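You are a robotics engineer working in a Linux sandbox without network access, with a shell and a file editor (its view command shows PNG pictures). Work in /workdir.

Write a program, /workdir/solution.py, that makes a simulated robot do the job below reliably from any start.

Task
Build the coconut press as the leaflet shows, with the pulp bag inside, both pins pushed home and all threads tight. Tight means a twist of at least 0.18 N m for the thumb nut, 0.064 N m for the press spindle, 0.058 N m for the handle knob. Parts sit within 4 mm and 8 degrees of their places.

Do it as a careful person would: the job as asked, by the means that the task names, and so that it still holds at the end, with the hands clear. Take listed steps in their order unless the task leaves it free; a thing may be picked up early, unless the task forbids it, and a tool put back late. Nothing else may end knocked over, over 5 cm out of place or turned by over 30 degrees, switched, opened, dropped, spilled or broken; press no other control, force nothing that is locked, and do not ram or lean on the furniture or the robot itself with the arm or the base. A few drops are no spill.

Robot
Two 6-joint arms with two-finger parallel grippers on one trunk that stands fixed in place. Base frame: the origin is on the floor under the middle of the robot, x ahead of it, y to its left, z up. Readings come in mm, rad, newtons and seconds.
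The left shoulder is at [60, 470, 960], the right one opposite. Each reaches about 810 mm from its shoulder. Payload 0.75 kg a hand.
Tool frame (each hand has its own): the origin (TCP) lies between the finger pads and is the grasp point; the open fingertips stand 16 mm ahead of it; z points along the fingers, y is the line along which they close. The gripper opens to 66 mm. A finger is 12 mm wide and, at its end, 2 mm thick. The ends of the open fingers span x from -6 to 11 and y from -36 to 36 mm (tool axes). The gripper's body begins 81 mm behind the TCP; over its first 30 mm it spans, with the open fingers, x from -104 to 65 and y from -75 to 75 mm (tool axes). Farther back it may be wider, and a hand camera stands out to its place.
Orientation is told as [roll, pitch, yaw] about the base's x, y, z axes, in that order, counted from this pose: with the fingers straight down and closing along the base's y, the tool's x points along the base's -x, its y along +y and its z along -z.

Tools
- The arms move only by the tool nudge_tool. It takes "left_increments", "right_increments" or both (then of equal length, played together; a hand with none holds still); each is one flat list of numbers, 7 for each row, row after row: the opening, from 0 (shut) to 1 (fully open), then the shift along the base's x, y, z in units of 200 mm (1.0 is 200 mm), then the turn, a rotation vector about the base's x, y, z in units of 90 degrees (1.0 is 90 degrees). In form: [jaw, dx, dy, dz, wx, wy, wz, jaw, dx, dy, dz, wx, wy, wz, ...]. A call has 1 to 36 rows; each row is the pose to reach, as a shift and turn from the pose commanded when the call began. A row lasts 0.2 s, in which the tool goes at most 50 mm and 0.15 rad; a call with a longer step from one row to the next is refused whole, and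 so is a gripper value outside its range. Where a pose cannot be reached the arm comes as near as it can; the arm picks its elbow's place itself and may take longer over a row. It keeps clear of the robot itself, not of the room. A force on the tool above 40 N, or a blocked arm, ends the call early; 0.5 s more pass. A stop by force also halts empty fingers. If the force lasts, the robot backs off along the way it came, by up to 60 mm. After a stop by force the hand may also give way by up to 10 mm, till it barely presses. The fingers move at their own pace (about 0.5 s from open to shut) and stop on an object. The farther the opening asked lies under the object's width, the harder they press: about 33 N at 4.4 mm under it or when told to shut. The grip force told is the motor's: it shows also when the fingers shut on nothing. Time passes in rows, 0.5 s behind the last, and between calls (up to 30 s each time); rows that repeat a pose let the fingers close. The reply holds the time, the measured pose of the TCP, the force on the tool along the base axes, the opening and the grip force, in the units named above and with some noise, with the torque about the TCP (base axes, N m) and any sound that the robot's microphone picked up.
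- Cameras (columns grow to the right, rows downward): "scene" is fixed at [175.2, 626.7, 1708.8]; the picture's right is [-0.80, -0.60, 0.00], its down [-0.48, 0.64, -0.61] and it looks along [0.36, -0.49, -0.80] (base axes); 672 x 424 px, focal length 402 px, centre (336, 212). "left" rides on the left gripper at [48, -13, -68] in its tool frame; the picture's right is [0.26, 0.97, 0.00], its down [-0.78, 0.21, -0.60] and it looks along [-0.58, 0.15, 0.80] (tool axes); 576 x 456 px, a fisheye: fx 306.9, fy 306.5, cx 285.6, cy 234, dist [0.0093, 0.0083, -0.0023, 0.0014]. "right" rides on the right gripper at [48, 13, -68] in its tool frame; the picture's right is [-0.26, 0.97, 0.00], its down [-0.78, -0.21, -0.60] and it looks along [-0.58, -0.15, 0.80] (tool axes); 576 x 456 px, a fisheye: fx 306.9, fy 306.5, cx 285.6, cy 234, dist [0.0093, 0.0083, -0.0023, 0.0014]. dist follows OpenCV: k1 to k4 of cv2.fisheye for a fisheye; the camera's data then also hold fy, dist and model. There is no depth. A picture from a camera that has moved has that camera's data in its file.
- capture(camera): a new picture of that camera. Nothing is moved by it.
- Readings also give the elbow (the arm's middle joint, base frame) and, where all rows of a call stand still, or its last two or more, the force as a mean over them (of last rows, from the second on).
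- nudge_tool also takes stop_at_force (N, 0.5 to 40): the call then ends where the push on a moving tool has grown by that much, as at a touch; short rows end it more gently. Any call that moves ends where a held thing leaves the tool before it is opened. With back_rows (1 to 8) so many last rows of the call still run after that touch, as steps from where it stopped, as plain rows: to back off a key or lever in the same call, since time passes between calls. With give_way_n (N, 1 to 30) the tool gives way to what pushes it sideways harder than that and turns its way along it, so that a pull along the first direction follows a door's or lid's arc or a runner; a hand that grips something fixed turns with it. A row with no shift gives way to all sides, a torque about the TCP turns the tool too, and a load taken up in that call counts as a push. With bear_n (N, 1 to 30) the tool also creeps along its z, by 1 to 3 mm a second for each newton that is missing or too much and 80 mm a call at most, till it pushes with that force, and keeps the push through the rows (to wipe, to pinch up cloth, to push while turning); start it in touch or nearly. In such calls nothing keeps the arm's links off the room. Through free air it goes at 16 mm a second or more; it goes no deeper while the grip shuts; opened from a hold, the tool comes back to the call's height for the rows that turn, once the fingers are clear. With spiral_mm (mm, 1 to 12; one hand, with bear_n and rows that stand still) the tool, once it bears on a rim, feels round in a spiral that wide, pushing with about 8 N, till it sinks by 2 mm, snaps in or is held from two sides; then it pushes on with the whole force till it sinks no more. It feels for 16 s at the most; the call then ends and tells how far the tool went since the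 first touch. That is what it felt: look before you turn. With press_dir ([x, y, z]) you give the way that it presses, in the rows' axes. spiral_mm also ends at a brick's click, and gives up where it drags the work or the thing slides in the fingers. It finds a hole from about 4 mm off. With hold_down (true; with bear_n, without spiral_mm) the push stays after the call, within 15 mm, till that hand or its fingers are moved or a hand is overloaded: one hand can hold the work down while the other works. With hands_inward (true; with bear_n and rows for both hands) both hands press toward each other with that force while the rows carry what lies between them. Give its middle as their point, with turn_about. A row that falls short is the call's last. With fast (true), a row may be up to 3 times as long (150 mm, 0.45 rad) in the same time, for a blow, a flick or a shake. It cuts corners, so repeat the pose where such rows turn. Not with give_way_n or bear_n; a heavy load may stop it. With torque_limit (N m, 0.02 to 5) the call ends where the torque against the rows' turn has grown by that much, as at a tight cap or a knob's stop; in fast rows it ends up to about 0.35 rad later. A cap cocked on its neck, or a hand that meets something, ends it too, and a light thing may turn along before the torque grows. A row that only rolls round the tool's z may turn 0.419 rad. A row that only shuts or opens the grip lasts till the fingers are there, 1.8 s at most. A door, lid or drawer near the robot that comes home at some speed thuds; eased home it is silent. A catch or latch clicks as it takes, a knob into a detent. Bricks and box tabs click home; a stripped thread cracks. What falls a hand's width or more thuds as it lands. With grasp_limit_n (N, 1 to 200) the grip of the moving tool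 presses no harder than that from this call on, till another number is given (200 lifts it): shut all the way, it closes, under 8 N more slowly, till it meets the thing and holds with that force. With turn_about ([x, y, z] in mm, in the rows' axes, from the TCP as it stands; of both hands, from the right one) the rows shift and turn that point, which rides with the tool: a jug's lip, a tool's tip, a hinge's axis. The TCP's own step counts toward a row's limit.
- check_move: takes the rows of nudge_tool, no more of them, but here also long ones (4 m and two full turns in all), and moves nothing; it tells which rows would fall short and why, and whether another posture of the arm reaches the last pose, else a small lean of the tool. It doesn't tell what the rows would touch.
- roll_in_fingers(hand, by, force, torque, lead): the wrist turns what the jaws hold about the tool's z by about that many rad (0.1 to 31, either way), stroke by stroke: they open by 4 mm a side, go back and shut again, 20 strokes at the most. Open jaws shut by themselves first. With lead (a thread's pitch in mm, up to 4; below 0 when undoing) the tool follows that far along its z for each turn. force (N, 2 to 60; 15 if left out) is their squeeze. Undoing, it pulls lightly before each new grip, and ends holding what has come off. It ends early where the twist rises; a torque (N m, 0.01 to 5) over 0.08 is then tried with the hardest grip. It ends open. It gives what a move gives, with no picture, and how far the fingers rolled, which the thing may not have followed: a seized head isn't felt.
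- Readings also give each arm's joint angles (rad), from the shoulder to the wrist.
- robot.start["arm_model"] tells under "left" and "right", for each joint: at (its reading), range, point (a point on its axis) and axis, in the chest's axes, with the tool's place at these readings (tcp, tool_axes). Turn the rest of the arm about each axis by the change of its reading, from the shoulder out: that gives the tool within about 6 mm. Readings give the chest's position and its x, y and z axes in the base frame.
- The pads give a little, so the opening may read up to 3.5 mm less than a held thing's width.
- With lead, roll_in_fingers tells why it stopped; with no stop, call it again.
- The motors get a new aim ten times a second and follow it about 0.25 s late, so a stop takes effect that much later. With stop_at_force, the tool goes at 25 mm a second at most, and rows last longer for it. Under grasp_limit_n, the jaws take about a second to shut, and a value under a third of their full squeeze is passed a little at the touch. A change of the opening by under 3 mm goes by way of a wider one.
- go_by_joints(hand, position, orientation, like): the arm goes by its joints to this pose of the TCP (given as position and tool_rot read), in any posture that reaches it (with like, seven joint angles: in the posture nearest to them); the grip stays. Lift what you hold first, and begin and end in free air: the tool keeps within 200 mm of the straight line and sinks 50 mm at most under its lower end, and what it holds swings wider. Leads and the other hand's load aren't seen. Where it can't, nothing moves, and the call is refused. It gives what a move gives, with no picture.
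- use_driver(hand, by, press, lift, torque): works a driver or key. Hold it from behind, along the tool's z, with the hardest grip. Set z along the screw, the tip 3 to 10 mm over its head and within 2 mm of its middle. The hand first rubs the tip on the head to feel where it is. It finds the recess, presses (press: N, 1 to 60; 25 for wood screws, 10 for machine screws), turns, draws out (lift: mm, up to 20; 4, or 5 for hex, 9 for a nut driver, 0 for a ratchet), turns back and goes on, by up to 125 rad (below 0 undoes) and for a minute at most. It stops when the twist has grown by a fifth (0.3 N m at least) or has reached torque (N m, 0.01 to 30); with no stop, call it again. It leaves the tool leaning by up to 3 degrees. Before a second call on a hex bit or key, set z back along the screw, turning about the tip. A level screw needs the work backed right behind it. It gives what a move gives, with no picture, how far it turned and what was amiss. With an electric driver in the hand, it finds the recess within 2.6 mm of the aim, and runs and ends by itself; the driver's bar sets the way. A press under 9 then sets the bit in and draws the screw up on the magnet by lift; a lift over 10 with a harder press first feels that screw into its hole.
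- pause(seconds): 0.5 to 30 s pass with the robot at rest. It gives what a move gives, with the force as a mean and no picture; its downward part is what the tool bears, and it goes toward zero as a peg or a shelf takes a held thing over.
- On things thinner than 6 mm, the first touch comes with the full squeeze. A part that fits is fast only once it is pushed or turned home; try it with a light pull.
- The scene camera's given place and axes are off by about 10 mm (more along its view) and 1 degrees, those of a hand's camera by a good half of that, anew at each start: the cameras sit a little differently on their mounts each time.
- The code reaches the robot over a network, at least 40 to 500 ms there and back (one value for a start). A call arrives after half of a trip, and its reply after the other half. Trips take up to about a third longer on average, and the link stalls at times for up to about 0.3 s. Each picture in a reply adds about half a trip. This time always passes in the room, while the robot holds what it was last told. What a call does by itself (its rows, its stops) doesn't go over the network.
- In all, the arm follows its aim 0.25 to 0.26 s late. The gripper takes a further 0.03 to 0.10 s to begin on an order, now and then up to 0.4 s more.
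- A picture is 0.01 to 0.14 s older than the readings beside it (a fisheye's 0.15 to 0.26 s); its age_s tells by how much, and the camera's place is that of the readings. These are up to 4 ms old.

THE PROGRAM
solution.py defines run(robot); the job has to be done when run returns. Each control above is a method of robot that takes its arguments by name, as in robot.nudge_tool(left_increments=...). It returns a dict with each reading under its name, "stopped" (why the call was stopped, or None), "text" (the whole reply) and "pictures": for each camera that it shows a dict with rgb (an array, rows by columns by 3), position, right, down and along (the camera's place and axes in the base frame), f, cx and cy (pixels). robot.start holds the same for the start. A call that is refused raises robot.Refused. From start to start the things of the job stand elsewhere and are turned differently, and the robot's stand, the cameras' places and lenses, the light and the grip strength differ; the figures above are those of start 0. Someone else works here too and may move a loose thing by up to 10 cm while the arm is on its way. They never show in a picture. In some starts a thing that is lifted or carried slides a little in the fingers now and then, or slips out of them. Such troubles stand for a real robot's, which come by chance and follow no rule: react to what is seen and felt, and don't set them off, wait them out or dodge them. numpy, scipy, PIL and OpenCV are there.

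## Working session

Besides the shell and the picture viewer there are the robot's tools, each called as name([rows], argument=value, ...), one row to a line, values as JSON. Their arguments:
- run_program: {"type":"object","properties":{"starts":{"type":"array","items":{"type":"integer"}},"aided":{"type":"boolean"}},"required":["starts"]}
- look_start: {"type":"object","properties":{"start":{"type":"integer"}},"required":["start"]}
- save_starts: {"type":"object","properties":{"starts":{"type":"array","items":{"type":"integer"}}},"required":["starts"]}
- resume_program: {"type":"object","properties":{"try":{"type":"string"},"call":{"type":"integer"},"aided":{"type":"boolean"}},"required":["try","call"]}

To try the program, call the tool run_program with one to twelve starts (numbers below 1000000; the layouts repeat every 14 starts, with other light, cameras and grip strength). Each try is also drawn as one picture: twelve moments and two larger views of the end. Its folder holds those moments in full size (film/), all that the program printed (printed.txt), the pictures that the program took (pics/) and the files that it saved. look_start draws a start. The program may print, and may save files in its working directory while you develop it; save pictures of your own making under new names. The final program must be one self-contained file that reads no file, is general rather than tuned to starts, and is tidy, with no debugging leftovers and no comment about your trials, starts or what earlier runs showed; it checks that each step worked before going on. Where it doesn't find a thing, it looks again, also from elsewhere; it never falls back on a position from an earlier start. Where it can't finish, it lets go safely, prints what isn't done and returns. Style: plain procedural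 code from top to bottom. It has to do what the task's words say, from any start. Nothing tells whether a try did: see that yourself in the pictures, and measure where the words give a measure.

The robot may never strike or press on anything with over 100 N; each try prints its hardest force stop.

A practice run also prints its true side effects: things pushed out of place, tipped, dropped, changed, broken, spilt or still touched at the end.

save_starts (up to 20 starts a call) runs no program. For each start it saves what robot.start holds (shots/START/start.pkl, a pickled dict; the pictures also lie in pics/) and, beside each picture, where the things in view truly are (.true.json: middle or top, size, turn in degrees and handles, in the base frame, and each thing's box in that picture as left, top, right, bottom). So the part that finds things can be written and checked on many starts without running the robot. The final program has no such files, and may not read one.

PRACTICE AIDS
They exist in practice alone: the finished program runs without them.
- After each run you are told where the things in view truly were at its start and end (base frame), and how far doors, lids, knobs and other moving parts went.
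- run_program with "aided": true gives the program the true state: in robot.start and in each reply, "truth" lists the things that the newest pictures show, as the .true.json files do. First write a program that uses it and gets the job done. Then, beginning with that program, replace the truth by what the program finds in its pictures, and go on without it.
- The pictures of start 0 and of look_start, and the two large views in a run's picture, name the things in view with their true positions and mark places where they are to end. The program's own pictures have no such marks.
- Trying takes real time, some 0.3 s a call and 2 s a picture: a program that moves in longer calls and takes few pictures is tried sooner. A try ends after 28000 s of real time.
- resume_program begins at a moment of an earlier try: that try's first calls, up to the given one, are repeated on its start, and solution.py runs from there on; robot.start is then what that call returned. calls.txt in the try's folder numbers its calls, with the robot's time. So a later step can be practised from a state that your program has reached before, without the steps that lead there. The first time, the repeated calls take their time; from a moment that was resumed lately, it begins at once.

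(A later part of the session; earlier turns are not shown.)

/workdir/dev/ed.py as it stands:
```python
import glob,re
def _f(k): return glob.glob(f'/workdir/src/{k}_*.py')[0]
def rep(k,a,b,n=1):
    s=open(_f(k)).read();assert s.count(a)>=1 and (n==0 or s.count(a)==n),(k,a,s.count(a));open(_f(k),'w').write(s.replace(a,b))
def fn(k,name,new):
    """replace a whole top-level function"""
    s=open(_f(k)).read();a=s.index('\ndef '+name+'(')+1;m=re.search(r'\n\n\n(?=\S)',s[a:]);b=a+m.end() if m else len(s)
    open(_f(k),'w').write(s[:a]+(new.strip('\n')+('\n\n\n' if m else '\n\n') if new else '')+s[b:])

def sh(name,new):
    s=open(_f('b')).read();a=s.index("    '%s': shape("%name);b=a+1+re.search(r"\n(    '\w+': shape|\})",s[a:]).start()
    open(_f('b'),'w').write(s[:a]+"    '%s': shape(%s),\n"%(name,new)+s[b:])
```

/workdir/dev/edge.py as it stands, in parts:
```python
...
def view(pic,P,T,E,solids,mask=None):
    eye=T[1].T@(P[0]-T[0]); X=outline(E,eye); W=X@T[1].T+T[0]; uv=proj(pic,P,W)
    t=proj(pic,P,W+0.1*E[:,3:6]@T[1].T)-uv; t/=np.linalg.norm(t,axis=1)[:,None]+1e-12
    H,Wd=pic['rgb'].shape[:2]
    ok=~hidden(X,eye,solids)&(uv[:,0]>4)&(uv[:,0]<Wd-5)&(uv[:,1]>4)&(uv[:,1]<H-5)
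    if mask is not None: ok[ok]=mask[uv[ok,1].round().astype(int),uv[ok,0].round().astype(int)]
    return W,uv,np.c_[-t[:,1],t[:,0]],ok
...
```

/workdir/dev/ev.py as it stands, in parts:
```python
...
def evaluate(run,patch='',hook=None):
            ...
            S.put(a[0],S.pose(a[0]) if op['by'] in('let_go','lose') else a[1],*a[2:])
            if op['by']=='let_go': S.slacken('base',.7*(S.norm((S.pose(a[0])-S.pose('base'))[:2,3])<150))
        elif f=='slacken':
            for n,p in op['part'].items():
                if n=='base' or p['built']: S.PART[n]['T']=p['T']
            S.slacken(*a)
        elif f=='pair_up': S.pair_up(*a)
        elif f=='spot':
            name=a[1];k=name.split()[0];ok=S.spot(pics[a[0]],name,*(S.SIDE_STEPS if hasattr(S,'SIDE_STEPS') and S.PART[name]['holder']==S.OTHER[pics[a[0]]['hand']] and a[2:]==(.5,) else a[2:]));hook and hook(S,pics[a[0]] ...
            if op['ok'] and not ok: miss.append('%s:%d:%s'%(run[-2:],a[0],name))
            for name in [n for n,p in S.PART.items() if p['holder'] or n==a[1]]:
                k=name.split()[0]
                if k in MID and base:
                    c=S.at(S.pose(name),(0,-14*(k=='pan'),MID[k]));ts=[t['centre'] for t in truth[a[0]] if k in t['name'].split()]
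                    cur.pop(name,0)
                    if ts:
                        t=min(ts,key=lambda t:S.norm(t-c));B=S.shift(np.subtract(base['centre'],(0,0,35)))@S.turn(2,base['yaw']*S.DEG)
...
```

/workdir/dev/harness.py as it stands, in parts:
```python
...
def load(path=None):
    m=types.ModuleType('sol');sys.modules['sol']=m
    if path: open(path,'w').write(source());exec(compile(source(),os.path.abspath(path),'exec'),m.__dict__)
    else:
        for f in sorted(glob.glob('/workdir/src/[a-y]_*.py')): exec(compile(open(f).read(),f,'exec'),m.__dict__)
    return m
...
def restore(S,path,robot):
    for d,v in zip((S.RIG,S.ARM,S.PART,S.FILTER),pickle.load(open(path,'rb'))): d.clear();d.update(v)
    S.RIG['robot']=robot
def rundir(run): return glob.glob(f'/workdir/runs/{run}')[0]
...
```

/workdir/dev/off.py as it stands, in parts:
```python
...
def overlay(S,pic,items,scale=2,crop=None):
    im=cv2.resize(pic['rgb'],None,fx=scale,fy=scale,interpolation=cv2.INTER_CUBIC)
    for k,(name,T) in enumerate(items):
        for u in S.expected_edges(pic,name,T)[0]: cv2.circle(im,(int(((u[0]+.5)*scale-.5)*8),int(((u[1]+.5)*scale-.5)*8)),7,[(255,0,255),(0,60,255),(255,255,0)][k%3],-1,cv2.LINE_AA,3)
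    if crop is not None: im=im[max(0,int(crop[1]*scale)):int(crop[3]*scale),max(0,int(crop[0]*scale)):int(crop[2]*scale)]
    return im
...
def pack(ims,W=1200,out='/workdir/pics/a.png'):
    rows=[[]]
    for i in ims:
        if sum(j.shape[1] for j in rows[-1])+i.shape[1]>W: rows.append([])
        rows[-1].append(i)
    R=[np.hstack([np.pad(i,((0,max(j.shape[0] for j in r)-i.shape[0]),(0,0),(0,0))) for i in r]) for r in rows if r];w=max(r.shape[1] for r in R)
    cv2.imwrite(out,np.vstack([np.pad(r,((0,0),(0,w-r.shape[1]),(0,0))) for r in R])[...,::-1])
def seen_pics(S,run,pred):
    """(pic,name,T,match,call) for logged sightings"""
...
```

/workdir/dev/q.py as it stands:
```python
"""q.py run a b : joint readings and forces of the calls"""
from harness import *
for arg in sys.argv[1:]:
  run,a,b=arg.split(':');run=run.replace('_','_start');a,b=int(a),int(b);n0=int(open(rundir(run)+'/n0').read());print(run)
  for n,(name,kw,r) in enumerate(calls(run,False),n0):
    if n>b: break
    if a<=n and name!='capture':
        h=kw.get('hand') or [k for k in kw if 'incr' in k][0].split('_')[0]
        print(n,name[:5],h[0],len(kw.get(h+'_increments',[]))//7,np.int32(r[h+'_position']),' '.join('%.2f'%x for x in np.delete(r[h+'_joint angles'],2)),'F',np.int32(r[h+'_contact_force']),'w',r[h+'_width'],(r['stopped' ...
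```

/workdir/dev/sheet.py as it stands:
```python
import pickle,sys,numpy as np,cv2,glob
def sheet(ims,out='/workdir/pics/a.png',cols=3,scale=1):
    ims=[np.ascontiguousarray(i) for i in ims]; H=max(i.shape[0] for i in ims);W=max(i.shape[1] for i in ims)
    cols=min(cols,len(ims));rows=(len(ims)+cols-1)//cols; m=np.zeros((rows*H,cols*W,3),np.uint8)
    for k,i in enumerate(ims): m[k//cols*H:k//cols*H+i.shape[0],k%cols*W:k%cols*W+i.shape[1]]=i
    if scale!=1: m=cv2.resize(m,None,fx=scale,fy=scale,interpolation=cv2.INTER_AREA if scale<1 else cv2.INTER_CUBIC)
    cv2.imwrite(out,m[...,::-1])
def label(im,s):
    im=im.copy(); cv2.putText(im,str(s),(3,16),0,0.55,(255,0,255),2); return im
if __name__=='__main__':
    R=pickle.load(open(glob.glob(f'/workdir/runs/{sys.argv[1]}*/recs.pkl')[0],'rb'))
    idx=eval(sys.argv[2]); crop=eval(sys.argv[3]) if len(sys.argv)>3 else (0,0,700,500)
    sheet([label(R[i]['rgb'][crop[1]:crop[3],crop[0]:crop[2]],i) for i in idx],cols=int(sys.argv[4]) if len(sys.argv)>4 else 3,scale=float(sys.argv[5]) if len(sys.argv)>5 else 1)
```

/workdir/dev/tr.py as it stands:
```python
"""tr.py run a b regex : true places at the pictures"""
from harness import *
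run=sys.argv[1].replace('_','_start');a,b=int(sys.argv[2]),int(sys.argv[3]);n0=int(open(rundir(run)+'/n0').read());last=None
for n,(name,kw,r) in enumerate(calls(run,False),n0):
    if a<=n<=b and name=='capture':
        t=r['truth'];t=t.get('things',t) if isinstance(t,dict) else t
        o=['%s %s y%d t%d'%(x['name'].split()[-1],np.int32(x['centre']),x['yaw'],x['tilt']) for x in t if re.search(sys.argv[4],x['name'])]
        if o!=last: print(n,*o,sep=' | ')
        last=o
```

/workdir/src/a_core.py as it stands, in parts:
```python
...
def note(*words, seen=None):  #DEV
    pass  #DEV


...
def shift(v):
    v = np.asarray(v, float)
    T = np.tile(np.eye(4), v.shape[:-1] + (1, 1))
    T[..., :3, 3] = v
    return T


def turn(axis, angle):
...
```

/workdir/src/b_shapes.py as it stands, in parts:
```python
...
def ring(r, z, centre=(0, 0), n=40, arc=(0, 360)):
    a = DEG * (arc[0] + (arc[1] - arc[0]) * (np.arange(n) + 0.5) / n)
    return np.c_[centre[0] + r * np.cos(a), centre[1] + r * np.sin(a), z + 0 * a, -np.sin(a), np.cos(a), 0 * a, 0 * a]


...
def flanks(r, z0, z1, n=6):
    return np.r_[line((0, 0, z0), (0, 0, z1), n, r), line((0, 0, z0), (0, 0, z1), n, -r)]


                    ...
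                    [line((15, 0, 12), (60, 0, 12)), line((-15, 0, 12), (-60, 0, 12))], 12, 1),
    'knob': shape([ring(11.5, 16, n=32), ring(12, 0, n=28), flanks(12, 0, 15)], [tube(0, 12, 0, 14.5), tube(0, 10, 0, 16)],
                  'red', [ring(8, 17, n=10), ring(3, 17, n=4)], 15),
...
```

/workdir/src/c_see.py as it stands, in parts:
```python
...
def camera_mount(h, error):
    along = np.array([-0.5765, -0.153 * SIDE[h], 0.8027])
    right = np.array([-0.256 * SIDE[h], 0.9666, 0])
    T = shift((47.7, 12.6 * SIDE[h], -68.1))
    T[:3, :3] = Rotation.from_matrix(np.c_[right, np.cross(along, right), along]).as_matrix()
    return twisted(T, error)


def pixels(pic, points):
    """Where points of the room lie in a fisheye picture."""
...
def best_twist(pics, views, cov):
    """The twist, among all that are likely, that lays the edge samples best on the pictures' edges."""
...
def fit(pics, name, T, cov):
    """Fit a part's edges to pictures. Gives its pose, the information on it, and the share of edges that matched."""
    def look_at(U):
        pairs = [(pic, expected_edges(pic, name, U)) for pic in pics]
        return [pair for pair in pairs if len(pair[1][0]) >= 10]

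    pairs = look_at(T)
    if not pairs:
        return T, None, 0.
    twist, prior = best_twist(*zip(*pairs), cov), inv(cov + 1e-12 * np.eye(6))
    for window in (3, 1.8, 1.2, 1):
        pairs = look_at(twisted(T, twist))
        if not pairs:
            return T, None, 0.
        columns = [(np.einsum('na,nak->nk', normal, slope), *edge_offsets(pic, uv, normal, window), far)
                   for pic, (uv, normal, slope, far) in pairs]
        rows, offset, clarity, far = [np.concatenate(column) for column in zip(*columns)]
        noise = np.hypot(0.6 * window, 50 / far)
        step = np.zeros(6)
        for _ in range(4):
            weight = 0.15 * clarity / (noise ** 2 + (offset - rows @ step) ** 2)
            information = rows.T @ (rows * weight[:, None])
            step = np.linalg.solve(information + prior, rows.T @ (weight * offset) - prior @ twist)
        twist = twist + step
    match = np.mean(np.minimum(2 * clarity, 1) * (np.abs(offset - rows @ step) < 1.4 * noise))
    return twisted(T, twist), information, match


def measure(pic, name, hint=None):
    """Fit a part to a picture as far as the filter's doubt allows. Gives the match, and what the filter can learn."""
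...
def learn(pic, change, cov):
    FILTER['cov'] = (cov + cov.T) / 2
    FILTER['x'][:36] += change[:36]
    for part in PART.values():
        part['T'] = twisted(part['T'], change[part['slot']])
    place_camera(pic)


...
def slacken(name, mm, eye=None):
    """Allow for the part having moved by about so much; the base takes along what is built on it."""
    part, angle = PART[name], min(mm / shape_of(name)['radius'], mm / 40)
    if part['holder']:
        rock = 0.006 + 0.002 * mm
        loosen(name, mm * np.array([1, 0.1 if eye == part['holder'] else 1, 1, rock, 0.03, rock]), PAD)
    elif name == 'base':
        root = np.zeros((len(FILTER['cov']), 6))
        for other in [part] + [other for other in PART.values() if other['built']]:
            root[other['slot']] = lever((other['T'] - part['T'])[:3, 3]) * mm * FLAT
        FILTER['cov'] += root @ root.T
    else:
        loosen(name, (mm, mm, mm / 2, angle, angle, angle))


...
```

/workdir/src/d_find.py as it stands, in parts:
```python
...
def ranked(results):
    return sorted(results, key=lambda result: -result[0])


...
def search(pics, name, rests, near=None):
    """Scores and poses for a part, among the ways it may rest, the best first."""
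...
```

```bash
cd /workdir/dev; python - <<'E'
from ed import *
rep('c',"rock = 0.006 + 0.002 * mm","rock = 0.025 if name in ('cup', 'sieve') else 0.007")
E
sed -i 's/and a\[2:\]==(.5,)/and tuple(a[2:])==(.5,)/' ev.py; python ev.py 'TIE=(.4,.4,.6,.005,.005,.02)' 'SIDE_STEPS=(1,3);TIE=(.4,.4,.6,.005,.005,.02)' 2>&1 | tail -22; python v.py 027_40:954,384 027_33:440 027_31:630,497 027_28:148 c=3
```

```text
PATCH TIE=(.4,.4,.6,.005,.005,.02)
  l 120 rms 1.36 colu 1.2 pin 1.3 cup 2.2 siev 1.2 dish 0.9 barr 1.2 bag 0.8 disc 1.3 bar 1.2 wash 1.9 pan 1.5
  P 86 rms 1.18 colu 0.9 pin 1.4 cup 1.3 siev 1.1 dish 1.4 barr 0.8 bag 1.7 disc 1.3 bar 0.9 wash 1.5 pan 0.9
  worst 34:437:cupl=3.6 40:954:washerl=3.4 40:966:washerP=3.4 41:319:pinl=3.2 33:440:cupl=3.2 40:384:cupl=2.9 33:601:bagP=2.6 40:503:dishP=2.5 31:630:washerl=2.5 41:336:pinP=2.2
  missed 29:136:bag 40:276:pin 1
PATCH SIDE_STEPS=(1,3);TIE=(.4,.4,.6,.005,.005,.02)
  l 120 rms 1.48 colu 1.2 pin 1.7 cup 2.3 siev 1.1 dish 1.3 barr 1.0 bag 0.8 disc 1.4 bar 1.0 wash 1.9 pan 1.4
  P 86 rms 1.25 colu 0.9 pin 1.7 cup 1.4 siev 1.1 dish 1.3 barr 0.6 bag 1.8 disc 1.3 bar 0.8 wash 1.5 pan 0.8
  worst 38:534:pinl=4.0 34:437:cupl=3.7 38:539:pinl=3.6 40:954:washerl=3.4 41:302:pinP=3.4 40:966:washerP=3.4 38:460:pinl=3.2 33:440:cupl=3.2 33:425:pinP=3.0 40:384:cupl=3.0
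  missed 29:136:bag 40:276:pin 1
```

View /workdir/pics/a.png

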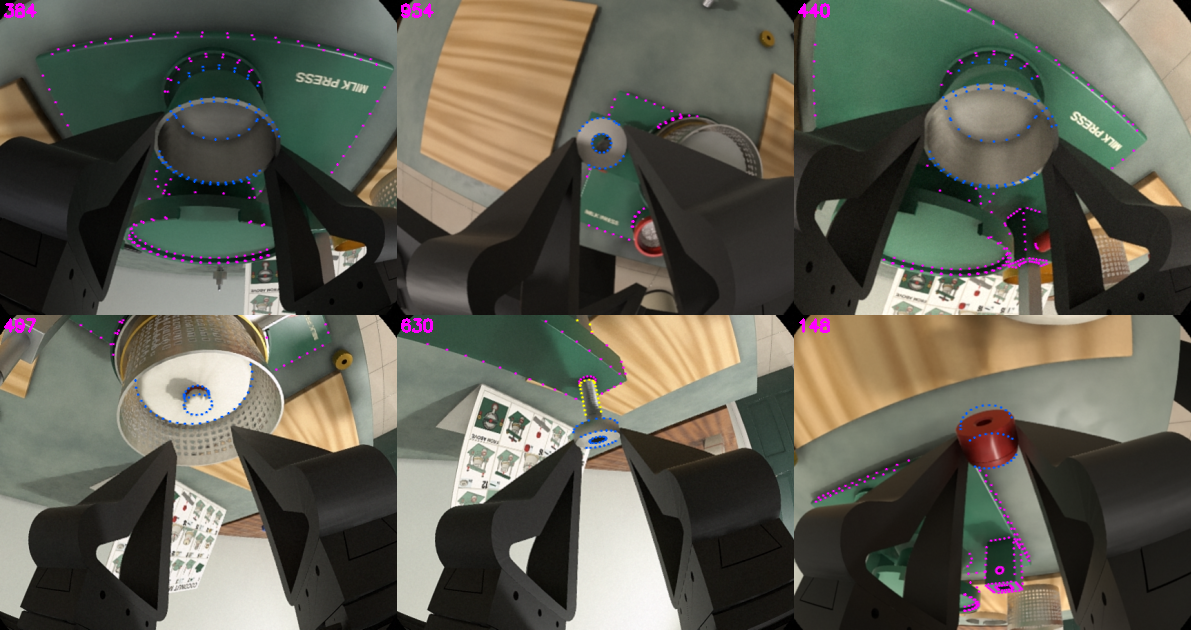

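```bash
cd /workdir/dev; python - <<'E'
from off import *
for l in range(14):
    pics,truth,A,P,F=pickle.load(open(f'sv{l}.pkl','rb'))
    print(l,*['%s%s t%d'%(t['name'].split()[-1][:4],[int(v) for v in t['centre']],t['tilt']) for t in truth if re.search('knob|nut|spindle',t['name'])])
E
python tr.py 027_28 130 170 knob; python v.py 027_28:140,142,148,151,160,162 c=3
```

```text
0 nut[464, -437, 747] t0
1 nut[631, -443, 747] t0
2 nut[690, -286, 747] t0 nut[635, -438, 747] t0
3
4
5
6
7
8 nut[331, -98, 747] t0
9 nut[331, -124, 747] t0
10
11 nut[528, -317, 757] t0
12 nut[669, -150, 747] t0 nut[408, -177, 757] t0
13 nut[305, -54, 747] t0 nut[489, -362, 757] t0
130
```

View /workdir/pics/a.png

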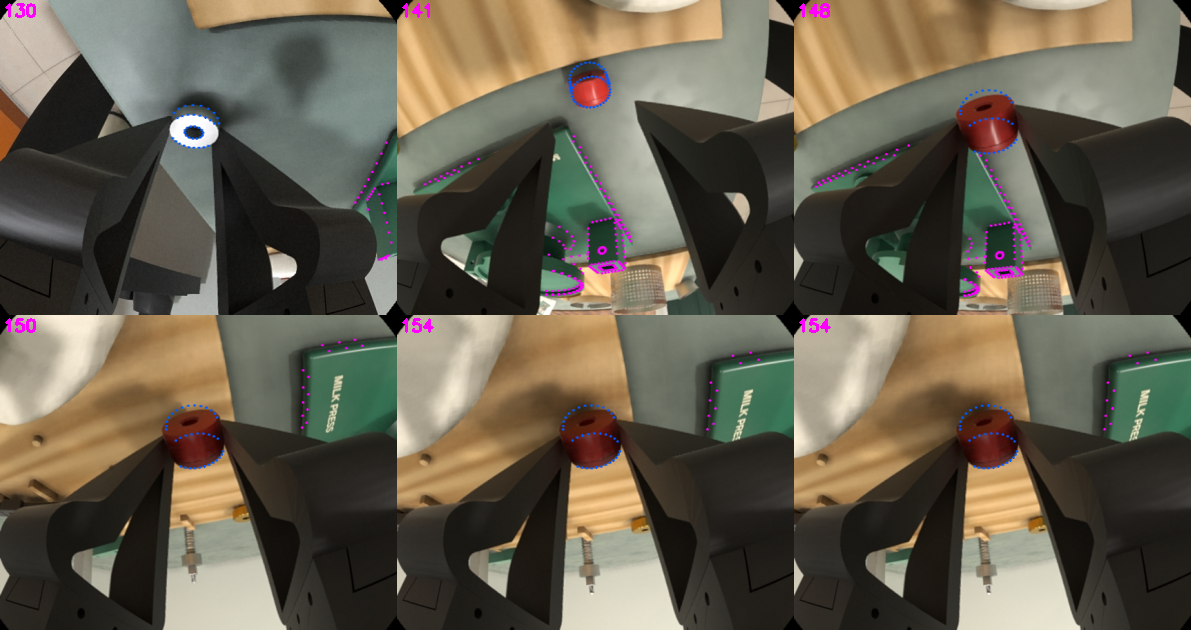

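```bash
cd /workdir/dev; ./L 027_28 137 162 "knob|trim|grasp" | cut -c1-110; python q.py 027_28:142:147;  cat ../runs/027_*/log.txt | python3 -c "
import sys,collections,numpy as np
D=collections.defaultdict(list);cur=None
for l in sys.stdin:
    w=l.split()
    if w[2]=='grip': cur=w[3];best=collections.defaultdict(float)
    if cur and w[2]=='saw' and w[3]==cur: best[w[0]]=max(best[w[0]],float(w[w.index('chi')-1]))
    if cur and w[2] in('lined','FAILED'):
        if best: D[cur].append(int(100*min(list(best.values())[:2])))
        cur=None
for k,v in D.items(): print(k,*sorted(v))"; python v.py 027_28:143,160 027_29:193 027_37:122 027_31:1262 027_33:1209 c=3
```

```text
137 grasp knob [('left', 6.6, 35), ('right', inf, 70)]
137 grasp knob [('left', inf, 70), ('right', 2.8, 20)]
137 grasp knob [('left', 6.8, 35), ('right', inf, 70)]
137 grasp knob [('left', inf, 70), ('right', 2.9, 20)]
137 grasp knob [('left', 6.4, 35), ('right', inf, 70)]
137 clear knob
141 saw knob 0.63 chi 1 [-0.3 1.3 0.7] [-0.1 -2. 0.5]
144 saw knob 0.54 chi 1 [0.1 0.5 0.4] [0.4 -0.3 0.1]
144 saw knob 0.56 chi 0 [0.1 0.7 0.1] [-0.1 -0.2 0.]
145 trim [-0.1 0.1 -0.2]
146 grip knob 22.90 24 [-0.1 0. 0.2]
148 saw knob 0.43 chi 0 [0.1 -0.3 0.3] [-0.8 -0.2 0.]
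148 saw knob 0.59 chi 1 [0.3 -0.6 0.6] [-2.8 -0.2 -0.1]
150 saw knob 0.77 chi 0 [0.2 -0.2 -0.2] [-0.3 0.1 -0.]
150 saw knob 0.73 chi 0 [0.1 -0.1 -0.1] [-0.1 0.1 -0.]
152 saw knob 0.63 chi 0 [0. -0.1 -0.] [0. -0. -0.]
154 saw knob 0.72 chi 0 [0. -0. -0.] [0.1 -0.1 -0.]
154 trim [-0.9 -1.8 -1.3]
155 trim [-0.5 0.1 -2.]
156 trim [-0.7 0.3 -2.3]
157 trim [-0.7 -0.8 -1.7]
158 trim [-0.4 -0.2 -1.2]
027_start28
142 nudge r 2 [ 485 -104  808] 0.68 0.87 1.03 0.09 1.18 -0.91 F [3 2 0] w 37.1 
143 nudge r 7 [ 485 -103  779] 0.69 0.90 1.09 0.06 1.08 -0.90 F [3 3 0] w 37.1 
145 nudge r 8 [ 486 -102  762] 0.69 0.94 1.08 0.06 1.05 -0.91 F [-1  0  0] w 37.1 
146 nudge r 2 [ 486 -102  762] 0.69 0.94 1.08 0.06 1.05 -0.91 F [3 3 0] w 22.9 
147 nudge r 12 [ 486 -103  802] 0.69 0.87 1.06 0.05 1.14 -0.90 F [12  9  0] w 22.9 
bag 50 52 54 56 56 60 62 62 62
washer 70 75 78 81 93 94 96 97
knob 59 59 61 80 82 83
column 70 77 78 80 81 81 83 84 84 85 85 86 86 87 89 91 92 92 93 93 94 95 96 97
cup 71 72 75 76 76 77 77 78 78 78
nut 64 64 67 68 69 69 69 70 71 72 78
pin 64 69 75 75 76 78 79 79 79 81 82 83 84 84 85 86 88 88 89
sieve 48 83 83 84 85 86 89 92
pan 56 74 78 85 86
dish 79 82 82 84 91
barrel 83 89 90 91 92 94 95 98 98
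disc 86 88 92 92 92
bar 69 77 84 89
spindle 81 82 85 85 88
handle 72 73 86
```

View /workdir/pics/a.png

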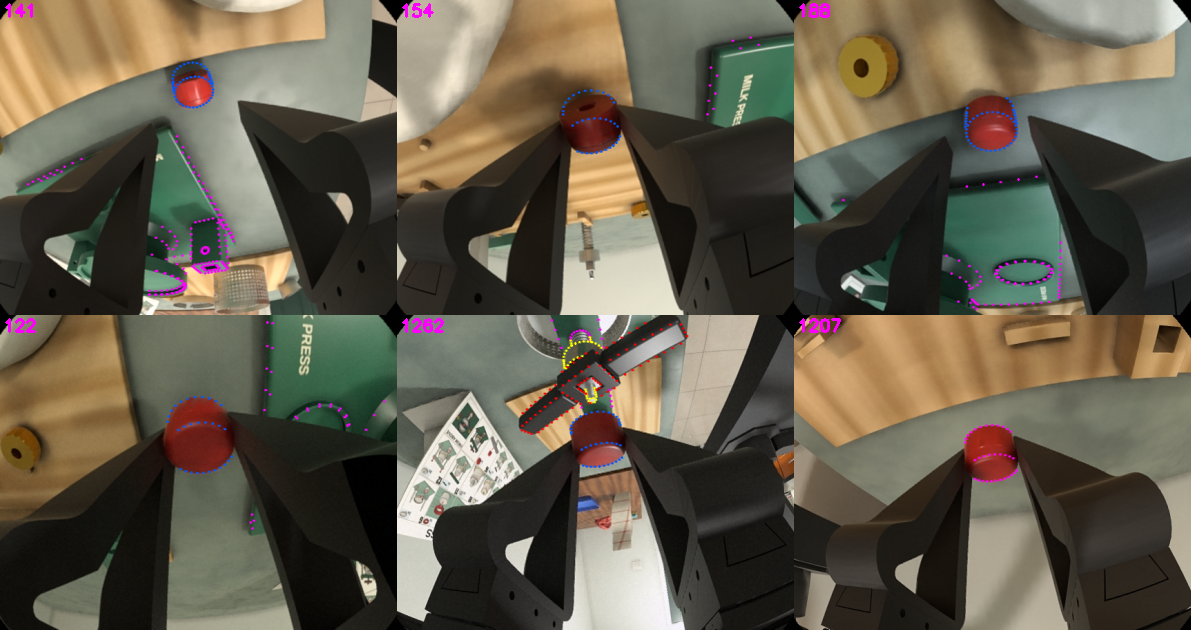

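```bash
cd /workdir/dev; python - <<'E'
from ed import *
fn('c','spot','''
def spot(pic, name, *steps, swivels=()):
    """Look for a part that may have moved by about so many mm, or swung round between the pads by so many degrees.

    A larger change must match clearly better. Tells whether the part was seen.
    """
    part = PART[name]
    cov, T = FILTER['cov'], part['T']
    best = 0.5 if name == 'base' else 0.45, T
    for mm, angle in [(mm, 0) for mm in steps] + [(3, angle) for angle in swivels]:
        if best[0] < (0.8 if angle else 0.72):
            FILTER['cov'], part['T'] = cov.copy(), shift(PAD) @ turn(1, angle * DEG) @ shift(-PAD) @ T
            slacken(name, mm, pic['hand'])
            match, *lesson = measure(pic, name)
            if match > best[0] + 0.1 * (mm > steps[0]):
                best = match, part['T'], *lesson
                angle and note('SWIVEL', name, angle, match)  #DEV
    FILTER['cov'], part['T'] = cov, best[1]
    if best[2:]:
        learn(pic, *best[2:])
    return bool(best[2:])
''')
rep('b',"ring(12, 0, n=28), flanks(12, 0, 15)]","ring(12, 0, n=28), ring(2.7, 0, n=14), flanks(12, 0, 15)]")
E
cat > /tmp/p1 <<'E'
TIE=(.4,.4,.6,.005,.005,.02)
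_spot=spot
def spot(pic,name,*steps):
    global note
    L=[];note=lambda *a,**k:L.append(a)
    sw=PART[name]['holder'] and steps==(1.5,4)
    r=_spot(pic,name,*steps,swivels=(-25,25,-50,50,-75,75) if sw else ())
    if any(a[0]=='SWIVEL' for a in L) or sw and name=='knob': print(name,[(a[0][:3],a[2]) if a[0]=='SWIVEL' else round(float(a[2]),2) for a in L])
    return r
E
python ev.py "$(cat /tmp/p1)" 2>&1 | tail -32
```

```text
knob [0.39, 0.61, 0.43, 0.81, ('SWI', 25)]
knob [0.83]
pin 1 [0.67, 0.61, 0.6, 0.57, 0.59, 0.44, 0.65, 0.8, ('SWI', 75)]
bag [0.57, 0.53, 0.35, 0.45, 0.44, 0.36, 0.41, 0.7, ('SWI', 75)]
sieve [0.52, 0.51, 0.53, 0.48, 0.45, 0.64, ('SWI', 50), 0.51, 0.69]
knob [0.84]
knob [0.94]
knob [0.49, 0.51, 0.29, 0.61, ('SWI', 25), 0.65, 0.49, 0.55, 0.73, ('SWI', 75)]
knob [0.79, 0.61, 0.57, 0.43, 0.53, 0.52, 0.56]
pin 2 [0.74, 0.55, 0.84, ('SWI', 25)]
PATCH TIE=(.4,.4,.6,.005,.005,.02)
_spot=spot
def spot(pic,name,*steps):
    global note
    L=[];note=lam
  l 119 rms 2.70 colu 1.2 pin 4.3 cup 2.2 siev 1.2 dish 1.0 barr 1.2 bag 0.9 disc 1.3 bar 1.2 wash 1.9 pan 1.7
  P 86 rms 3.28 colu 0.9 pin 5.0 cup 1.3 siev 1.1 dish 1.3 barr 0.8 bag 10.8 disc 1.1 bar 0.9 wash 1.5 pan 1.0
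  worst 31:497:bagP=21.4 31:269:pinl=18.9 31:283:pinP=18.8 38:434:pinl=7.0 38:432:pinl=6.9 38:457:pinl=6.6 38:460:pinl=6.5 38:485:pinl=4.9 38:511:pinl=4.5 38:534:pinl=4.5
  missed 29:136:bag 31:477:bag 31:477:bag 31:477:barrel 31:479:bag 31:479:barrel 31:481:bag 31:481:barrel 40:276:pin 1
```

```bash
cd /workdir/dev; cat > kn.py <<'E'
from off import *
S=load();ims=[];exec(sys.argv[1] if len(sys.argv)>1 else '',S.__dict__)
for run,ns in (('027_start28',(148,150,154)),('027_start31',(1260,1262)),('027_start37',(122,124)),('027_start33',(1207,1209)),('027_start40',range(1519,1524)),('027_start29',range(192,199))):
    restore(S,sorted(glob.glob(rundir(run)+'/ck/*.pkl'))[0],None)
    for p in S.PART.values(): p['lost']=True
    L={s[4]:s for s in seen_pics(S,run,lambda s:s[0] in ns and s[1]=='knob')}
    for pic,name,T,m,n in L.values():
        if pic['width']>30: continue
        pic['other arm']=(np.zeros((1,1,3)),np.ones(1));tl=pic['camera']@S.inv(S.camera_mount(pic['hand'],S.FILTER['x'][S.ARM[pic['hand']]['slot'][:6]]));o=[]
        for a in (0,-25,25,-50,50,-75,75):
            U=tl@S.shift(S.PAD)@S.turn(1,a*S.DEG)@S.shift(-S.PAD)@S.inv(tl)@T;R=np.kron(np.eye(2),tl[:3,:3])
            U,_,m=S.fit([pic],'knob',U,R@np.diag([3,.5,3,.03,.12,.03])**2@R.T);u=(S.inv(tl)@U);o.append((m,U,np.degrees(np.arctan2(-u[0,2],-u[2,2])),S.at(u,(0,0,8))))
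        print(run[-2:],n,*['%.0f:%.2f'%(x[2],x[0]) for x in o],S.ranked(o)[0][3])
        if n in(148,150,1262,122,1207):
          for x in (o[0],S.ranked(o)[0]):
            u=S.pixels(pic,S.at(T,(0,0,8))[None])[0];ims.append(overlay(S,pic,[('knob',x[1])],2,(u[0]-60,u[1]-60,u[0]+60,u[1]+60)))
pack(ims,1220)
E
python kn.py
```

```text
28 148 23:0.59 -3:0.39 46:0.58 -28:0.54 92:0.77 -50:0.52 95:0.86 [ 4.1 -0.4 12.2]
28 150 23:0.76 -3:0.54 44:0.56 -28:0.55 92:0.81 -50:0.57 95:0.89 [ 4.2 -0.6 12.3]
28 154 23:0.70 -5:0.55 44:0.59 -28:0.69 82:0.44 -50:0.56 96:0.93 [ 4.1 -0.6 12.5]
31 1260 35:0.83 11:0.62 47:0.44 -20:0.72 73:0.49 -44:0.52 110:0.56 [ 6.6 -0.3  9.9]
31 1262 33:0.85 13:0.48 55:0.87 -20:0.52 89:0.53 -43:0.52 109:0.52 [ 1.9 -0.2  4.7]
37 122 15:0.83 -10:0.70 31:0.29 -34:0.88 69:0.70 -65:0.57 83:0.52 [1.9 0.  9.6]
37 124 12:0.95 -12:0.69 32:0.54 -34:0.79 68:0.61 -65:0.63 88:0.52 [ 3.1 -0.3 11.3]
33 1207 24:0.97 5:0.62 40:0.26 -26:0.63 68:0.43 -51:0.65 102:0.46 [ 3.5 -0.3 11.3]
40 1520 23:0.64 -9:0.63 46:0.85 -32:0.48 65:0.58 -57:0.53 96:0.50 [-2.9  0.   5.2]
40 1522 25:0.73 -10:0.56 36:0.49 -31:0.71 67:0.59 -51:0.47 97:0.62 [ 2.6 -0.2 10.1]
29 196 21:0.69 -21:0.44 33:0.74 -37:0.48 65:0.38 -65:0.48 95:0.27 [ 4.1 -0.4  8.6]
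29 198 20:0.65 -19:0.51 31:0.88 -38:0.58 69:0.60 -66:0.46 95:0.50 [ 3.7 -0.5  9.6]
```

View /workdir/pics/a.png

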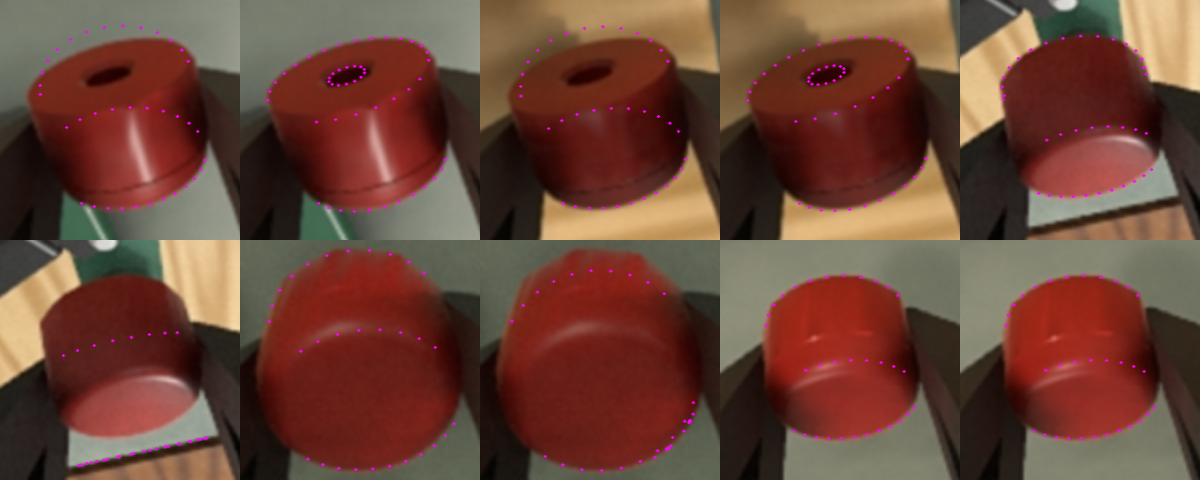

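```bash
cd /workdir/dev; python - <<'E'
from ed import *
rep('c',"""    twist, prior = best_twist(*zip(*pairs), cov), inv(cov + 1e-12 * np.eye(6))
""","""    twist, prior = best_twist(*zip(*pairs), cov), inv(cov + 1e-12 * np.eye(6))
    fewest = 0.8 * sum(len(view[0]) for _, view in pairs)
""")
rep('c',"match = np.mean(np.minimum(2 * clarity, 1) * (np.abs(offset - rows @ step) < 1.4 * noise))","match = np.minimum(2 * clarity, 1) @ (np.abs(offset - rows @ step) < 1.4 * noise) / max(len(rows), fewest)")
E
python kn.py; sed -i "s/sw=PART\[name\]\['holder'\] and/sw=name[:3] in('kno','nut','was') and PART[name]['holder'] and/; s/(-25,25,-50,50,-75,75)/(-30,30,-55,55,-80,80)/" /tmp/p1; python ev.py "$(cat /tmp/p1)" 2>&1 | grep -v "^def\|^_spot\|^    "
```

```text
28 148 23:0.59 -3:0.39 46:0.58 -28:0.54 92:0.77 -50:0.52 95:0.86 [ 4.1 -0.4 12.2]
28 150 23:0.76 -3:0.54 44:0.56 -28:0.55 92:0.81 -50:0.57 95:0.89 [ 4.2 -0.6 12.3]
28 154 23:0.70 -5:0.55 44:0.59 -28:0.69 82:0.44 -50:0.56 96:0.93 [ 4.1 -0.6 12.5]
31 1260 35:0.83 11:0.62 47:0.44 -20:0.72 73:0.49 -44:0.52 110:0.56 [ 6.6 -0.3  9.9]
31 1262 33:0.85 13:0.48 55:0.87 -20:0.52 89:0.53 -43:0.52 109:0.52 [ 1.9 -0.2  4.7]
37 122 15:0.83 -10:0.70 31:0.29 -34:0.88 69:0.70 -65:0.57 83:0.52 [1.9 0.  9.6]
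37 124 12:0.95 -12:0.69 32:0.54 -34:0.79 68:0.61 -65:0.63 88:0.52 [ 3.1 -0.3 11.3]
33 1207 24:0.97 5:0.62 40:0.26 -26:0.63 68:0.43 -51:0.65 102:0.46 [ 3.5 -0.3 11.3]
40 1520 23:0.64 -9:0.63 46:0.85 -32:0.40 65:0.58 -57:0.53 96:0.50 [-2.9  0.   5.2]
40 1522 25:0.73 -10:0.56 36:0.49 -31:0.47 67:0.59 -51:0.47 97:0.62 [ 2.6 -0.2 10.1]
29 196 21:0.69 -21:0.44 33:0.74 -37:0.48 65:0.27 -65:0.48 95:0.27 [ 4.1 -0.4  8.6]
29 198 20:0.65 -19:0.51 31:0.88 -38:0.58 69:0.60 -66:0.46 95:0.50 [ 3.7 -0.5  9.6]
knob [0.49, 0.51, 0.42, 0.6, ('SWI', 30), 0.56, 0.47, 0.31, 0.83, ('SWI', 80)]
knob [0.85]
nut 1 [0.7, 0.69, 0.57, 0.82, ('SWI', 30)]
nut 1 [0.56, 0.65, 0.61, 0.61, 0.41, 0.68, ('SWI', 55), 0.43, 0.57]
nut 1 [0.55, 0.45, 0.56, 0.49, 0.73, ('SWI', -55), 0.55, 0.48, 0.58]
knob [0.39, 0.61, 0.42, 0.58, 0.45, 0.46, 0.59, 0.33]
knob [0.63, 0.82]
knob [0.84]
knob [0.94]
PATCH TIE=(.4,.4,.6,.005,.005,.02)
  l 120 rms 1.34 colu 1.2 pin 1.2 cup 2.2 siev 1.2 dish 0.9 barr 1.2 bag 0.8 disc 1.3 bar 1.2 wash 1.9 pan 1.5
  P 86 rms 1.18 colu 0.9 pin 1.4 cup 1.3 siev 1.1 dish 1.4 barr 0.8 bag 1.7 disc 1.3 bar 0.9 wash 1.5 pan 0.9
  worst 34:437:cupl=3.6 40:954:washerl=3.4 40:966:washerP=3.4 41:319:pinl=3.2 33:440:cupl=3.2 40:384:cupl=2.9 33:601:bagP=2.6 40:503:dishP=2.5 31:630:washerl=2.5 41:336:pinP=2.2
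  missed 29:136:bag 33:791:nut 1 40:276:pin 1
```

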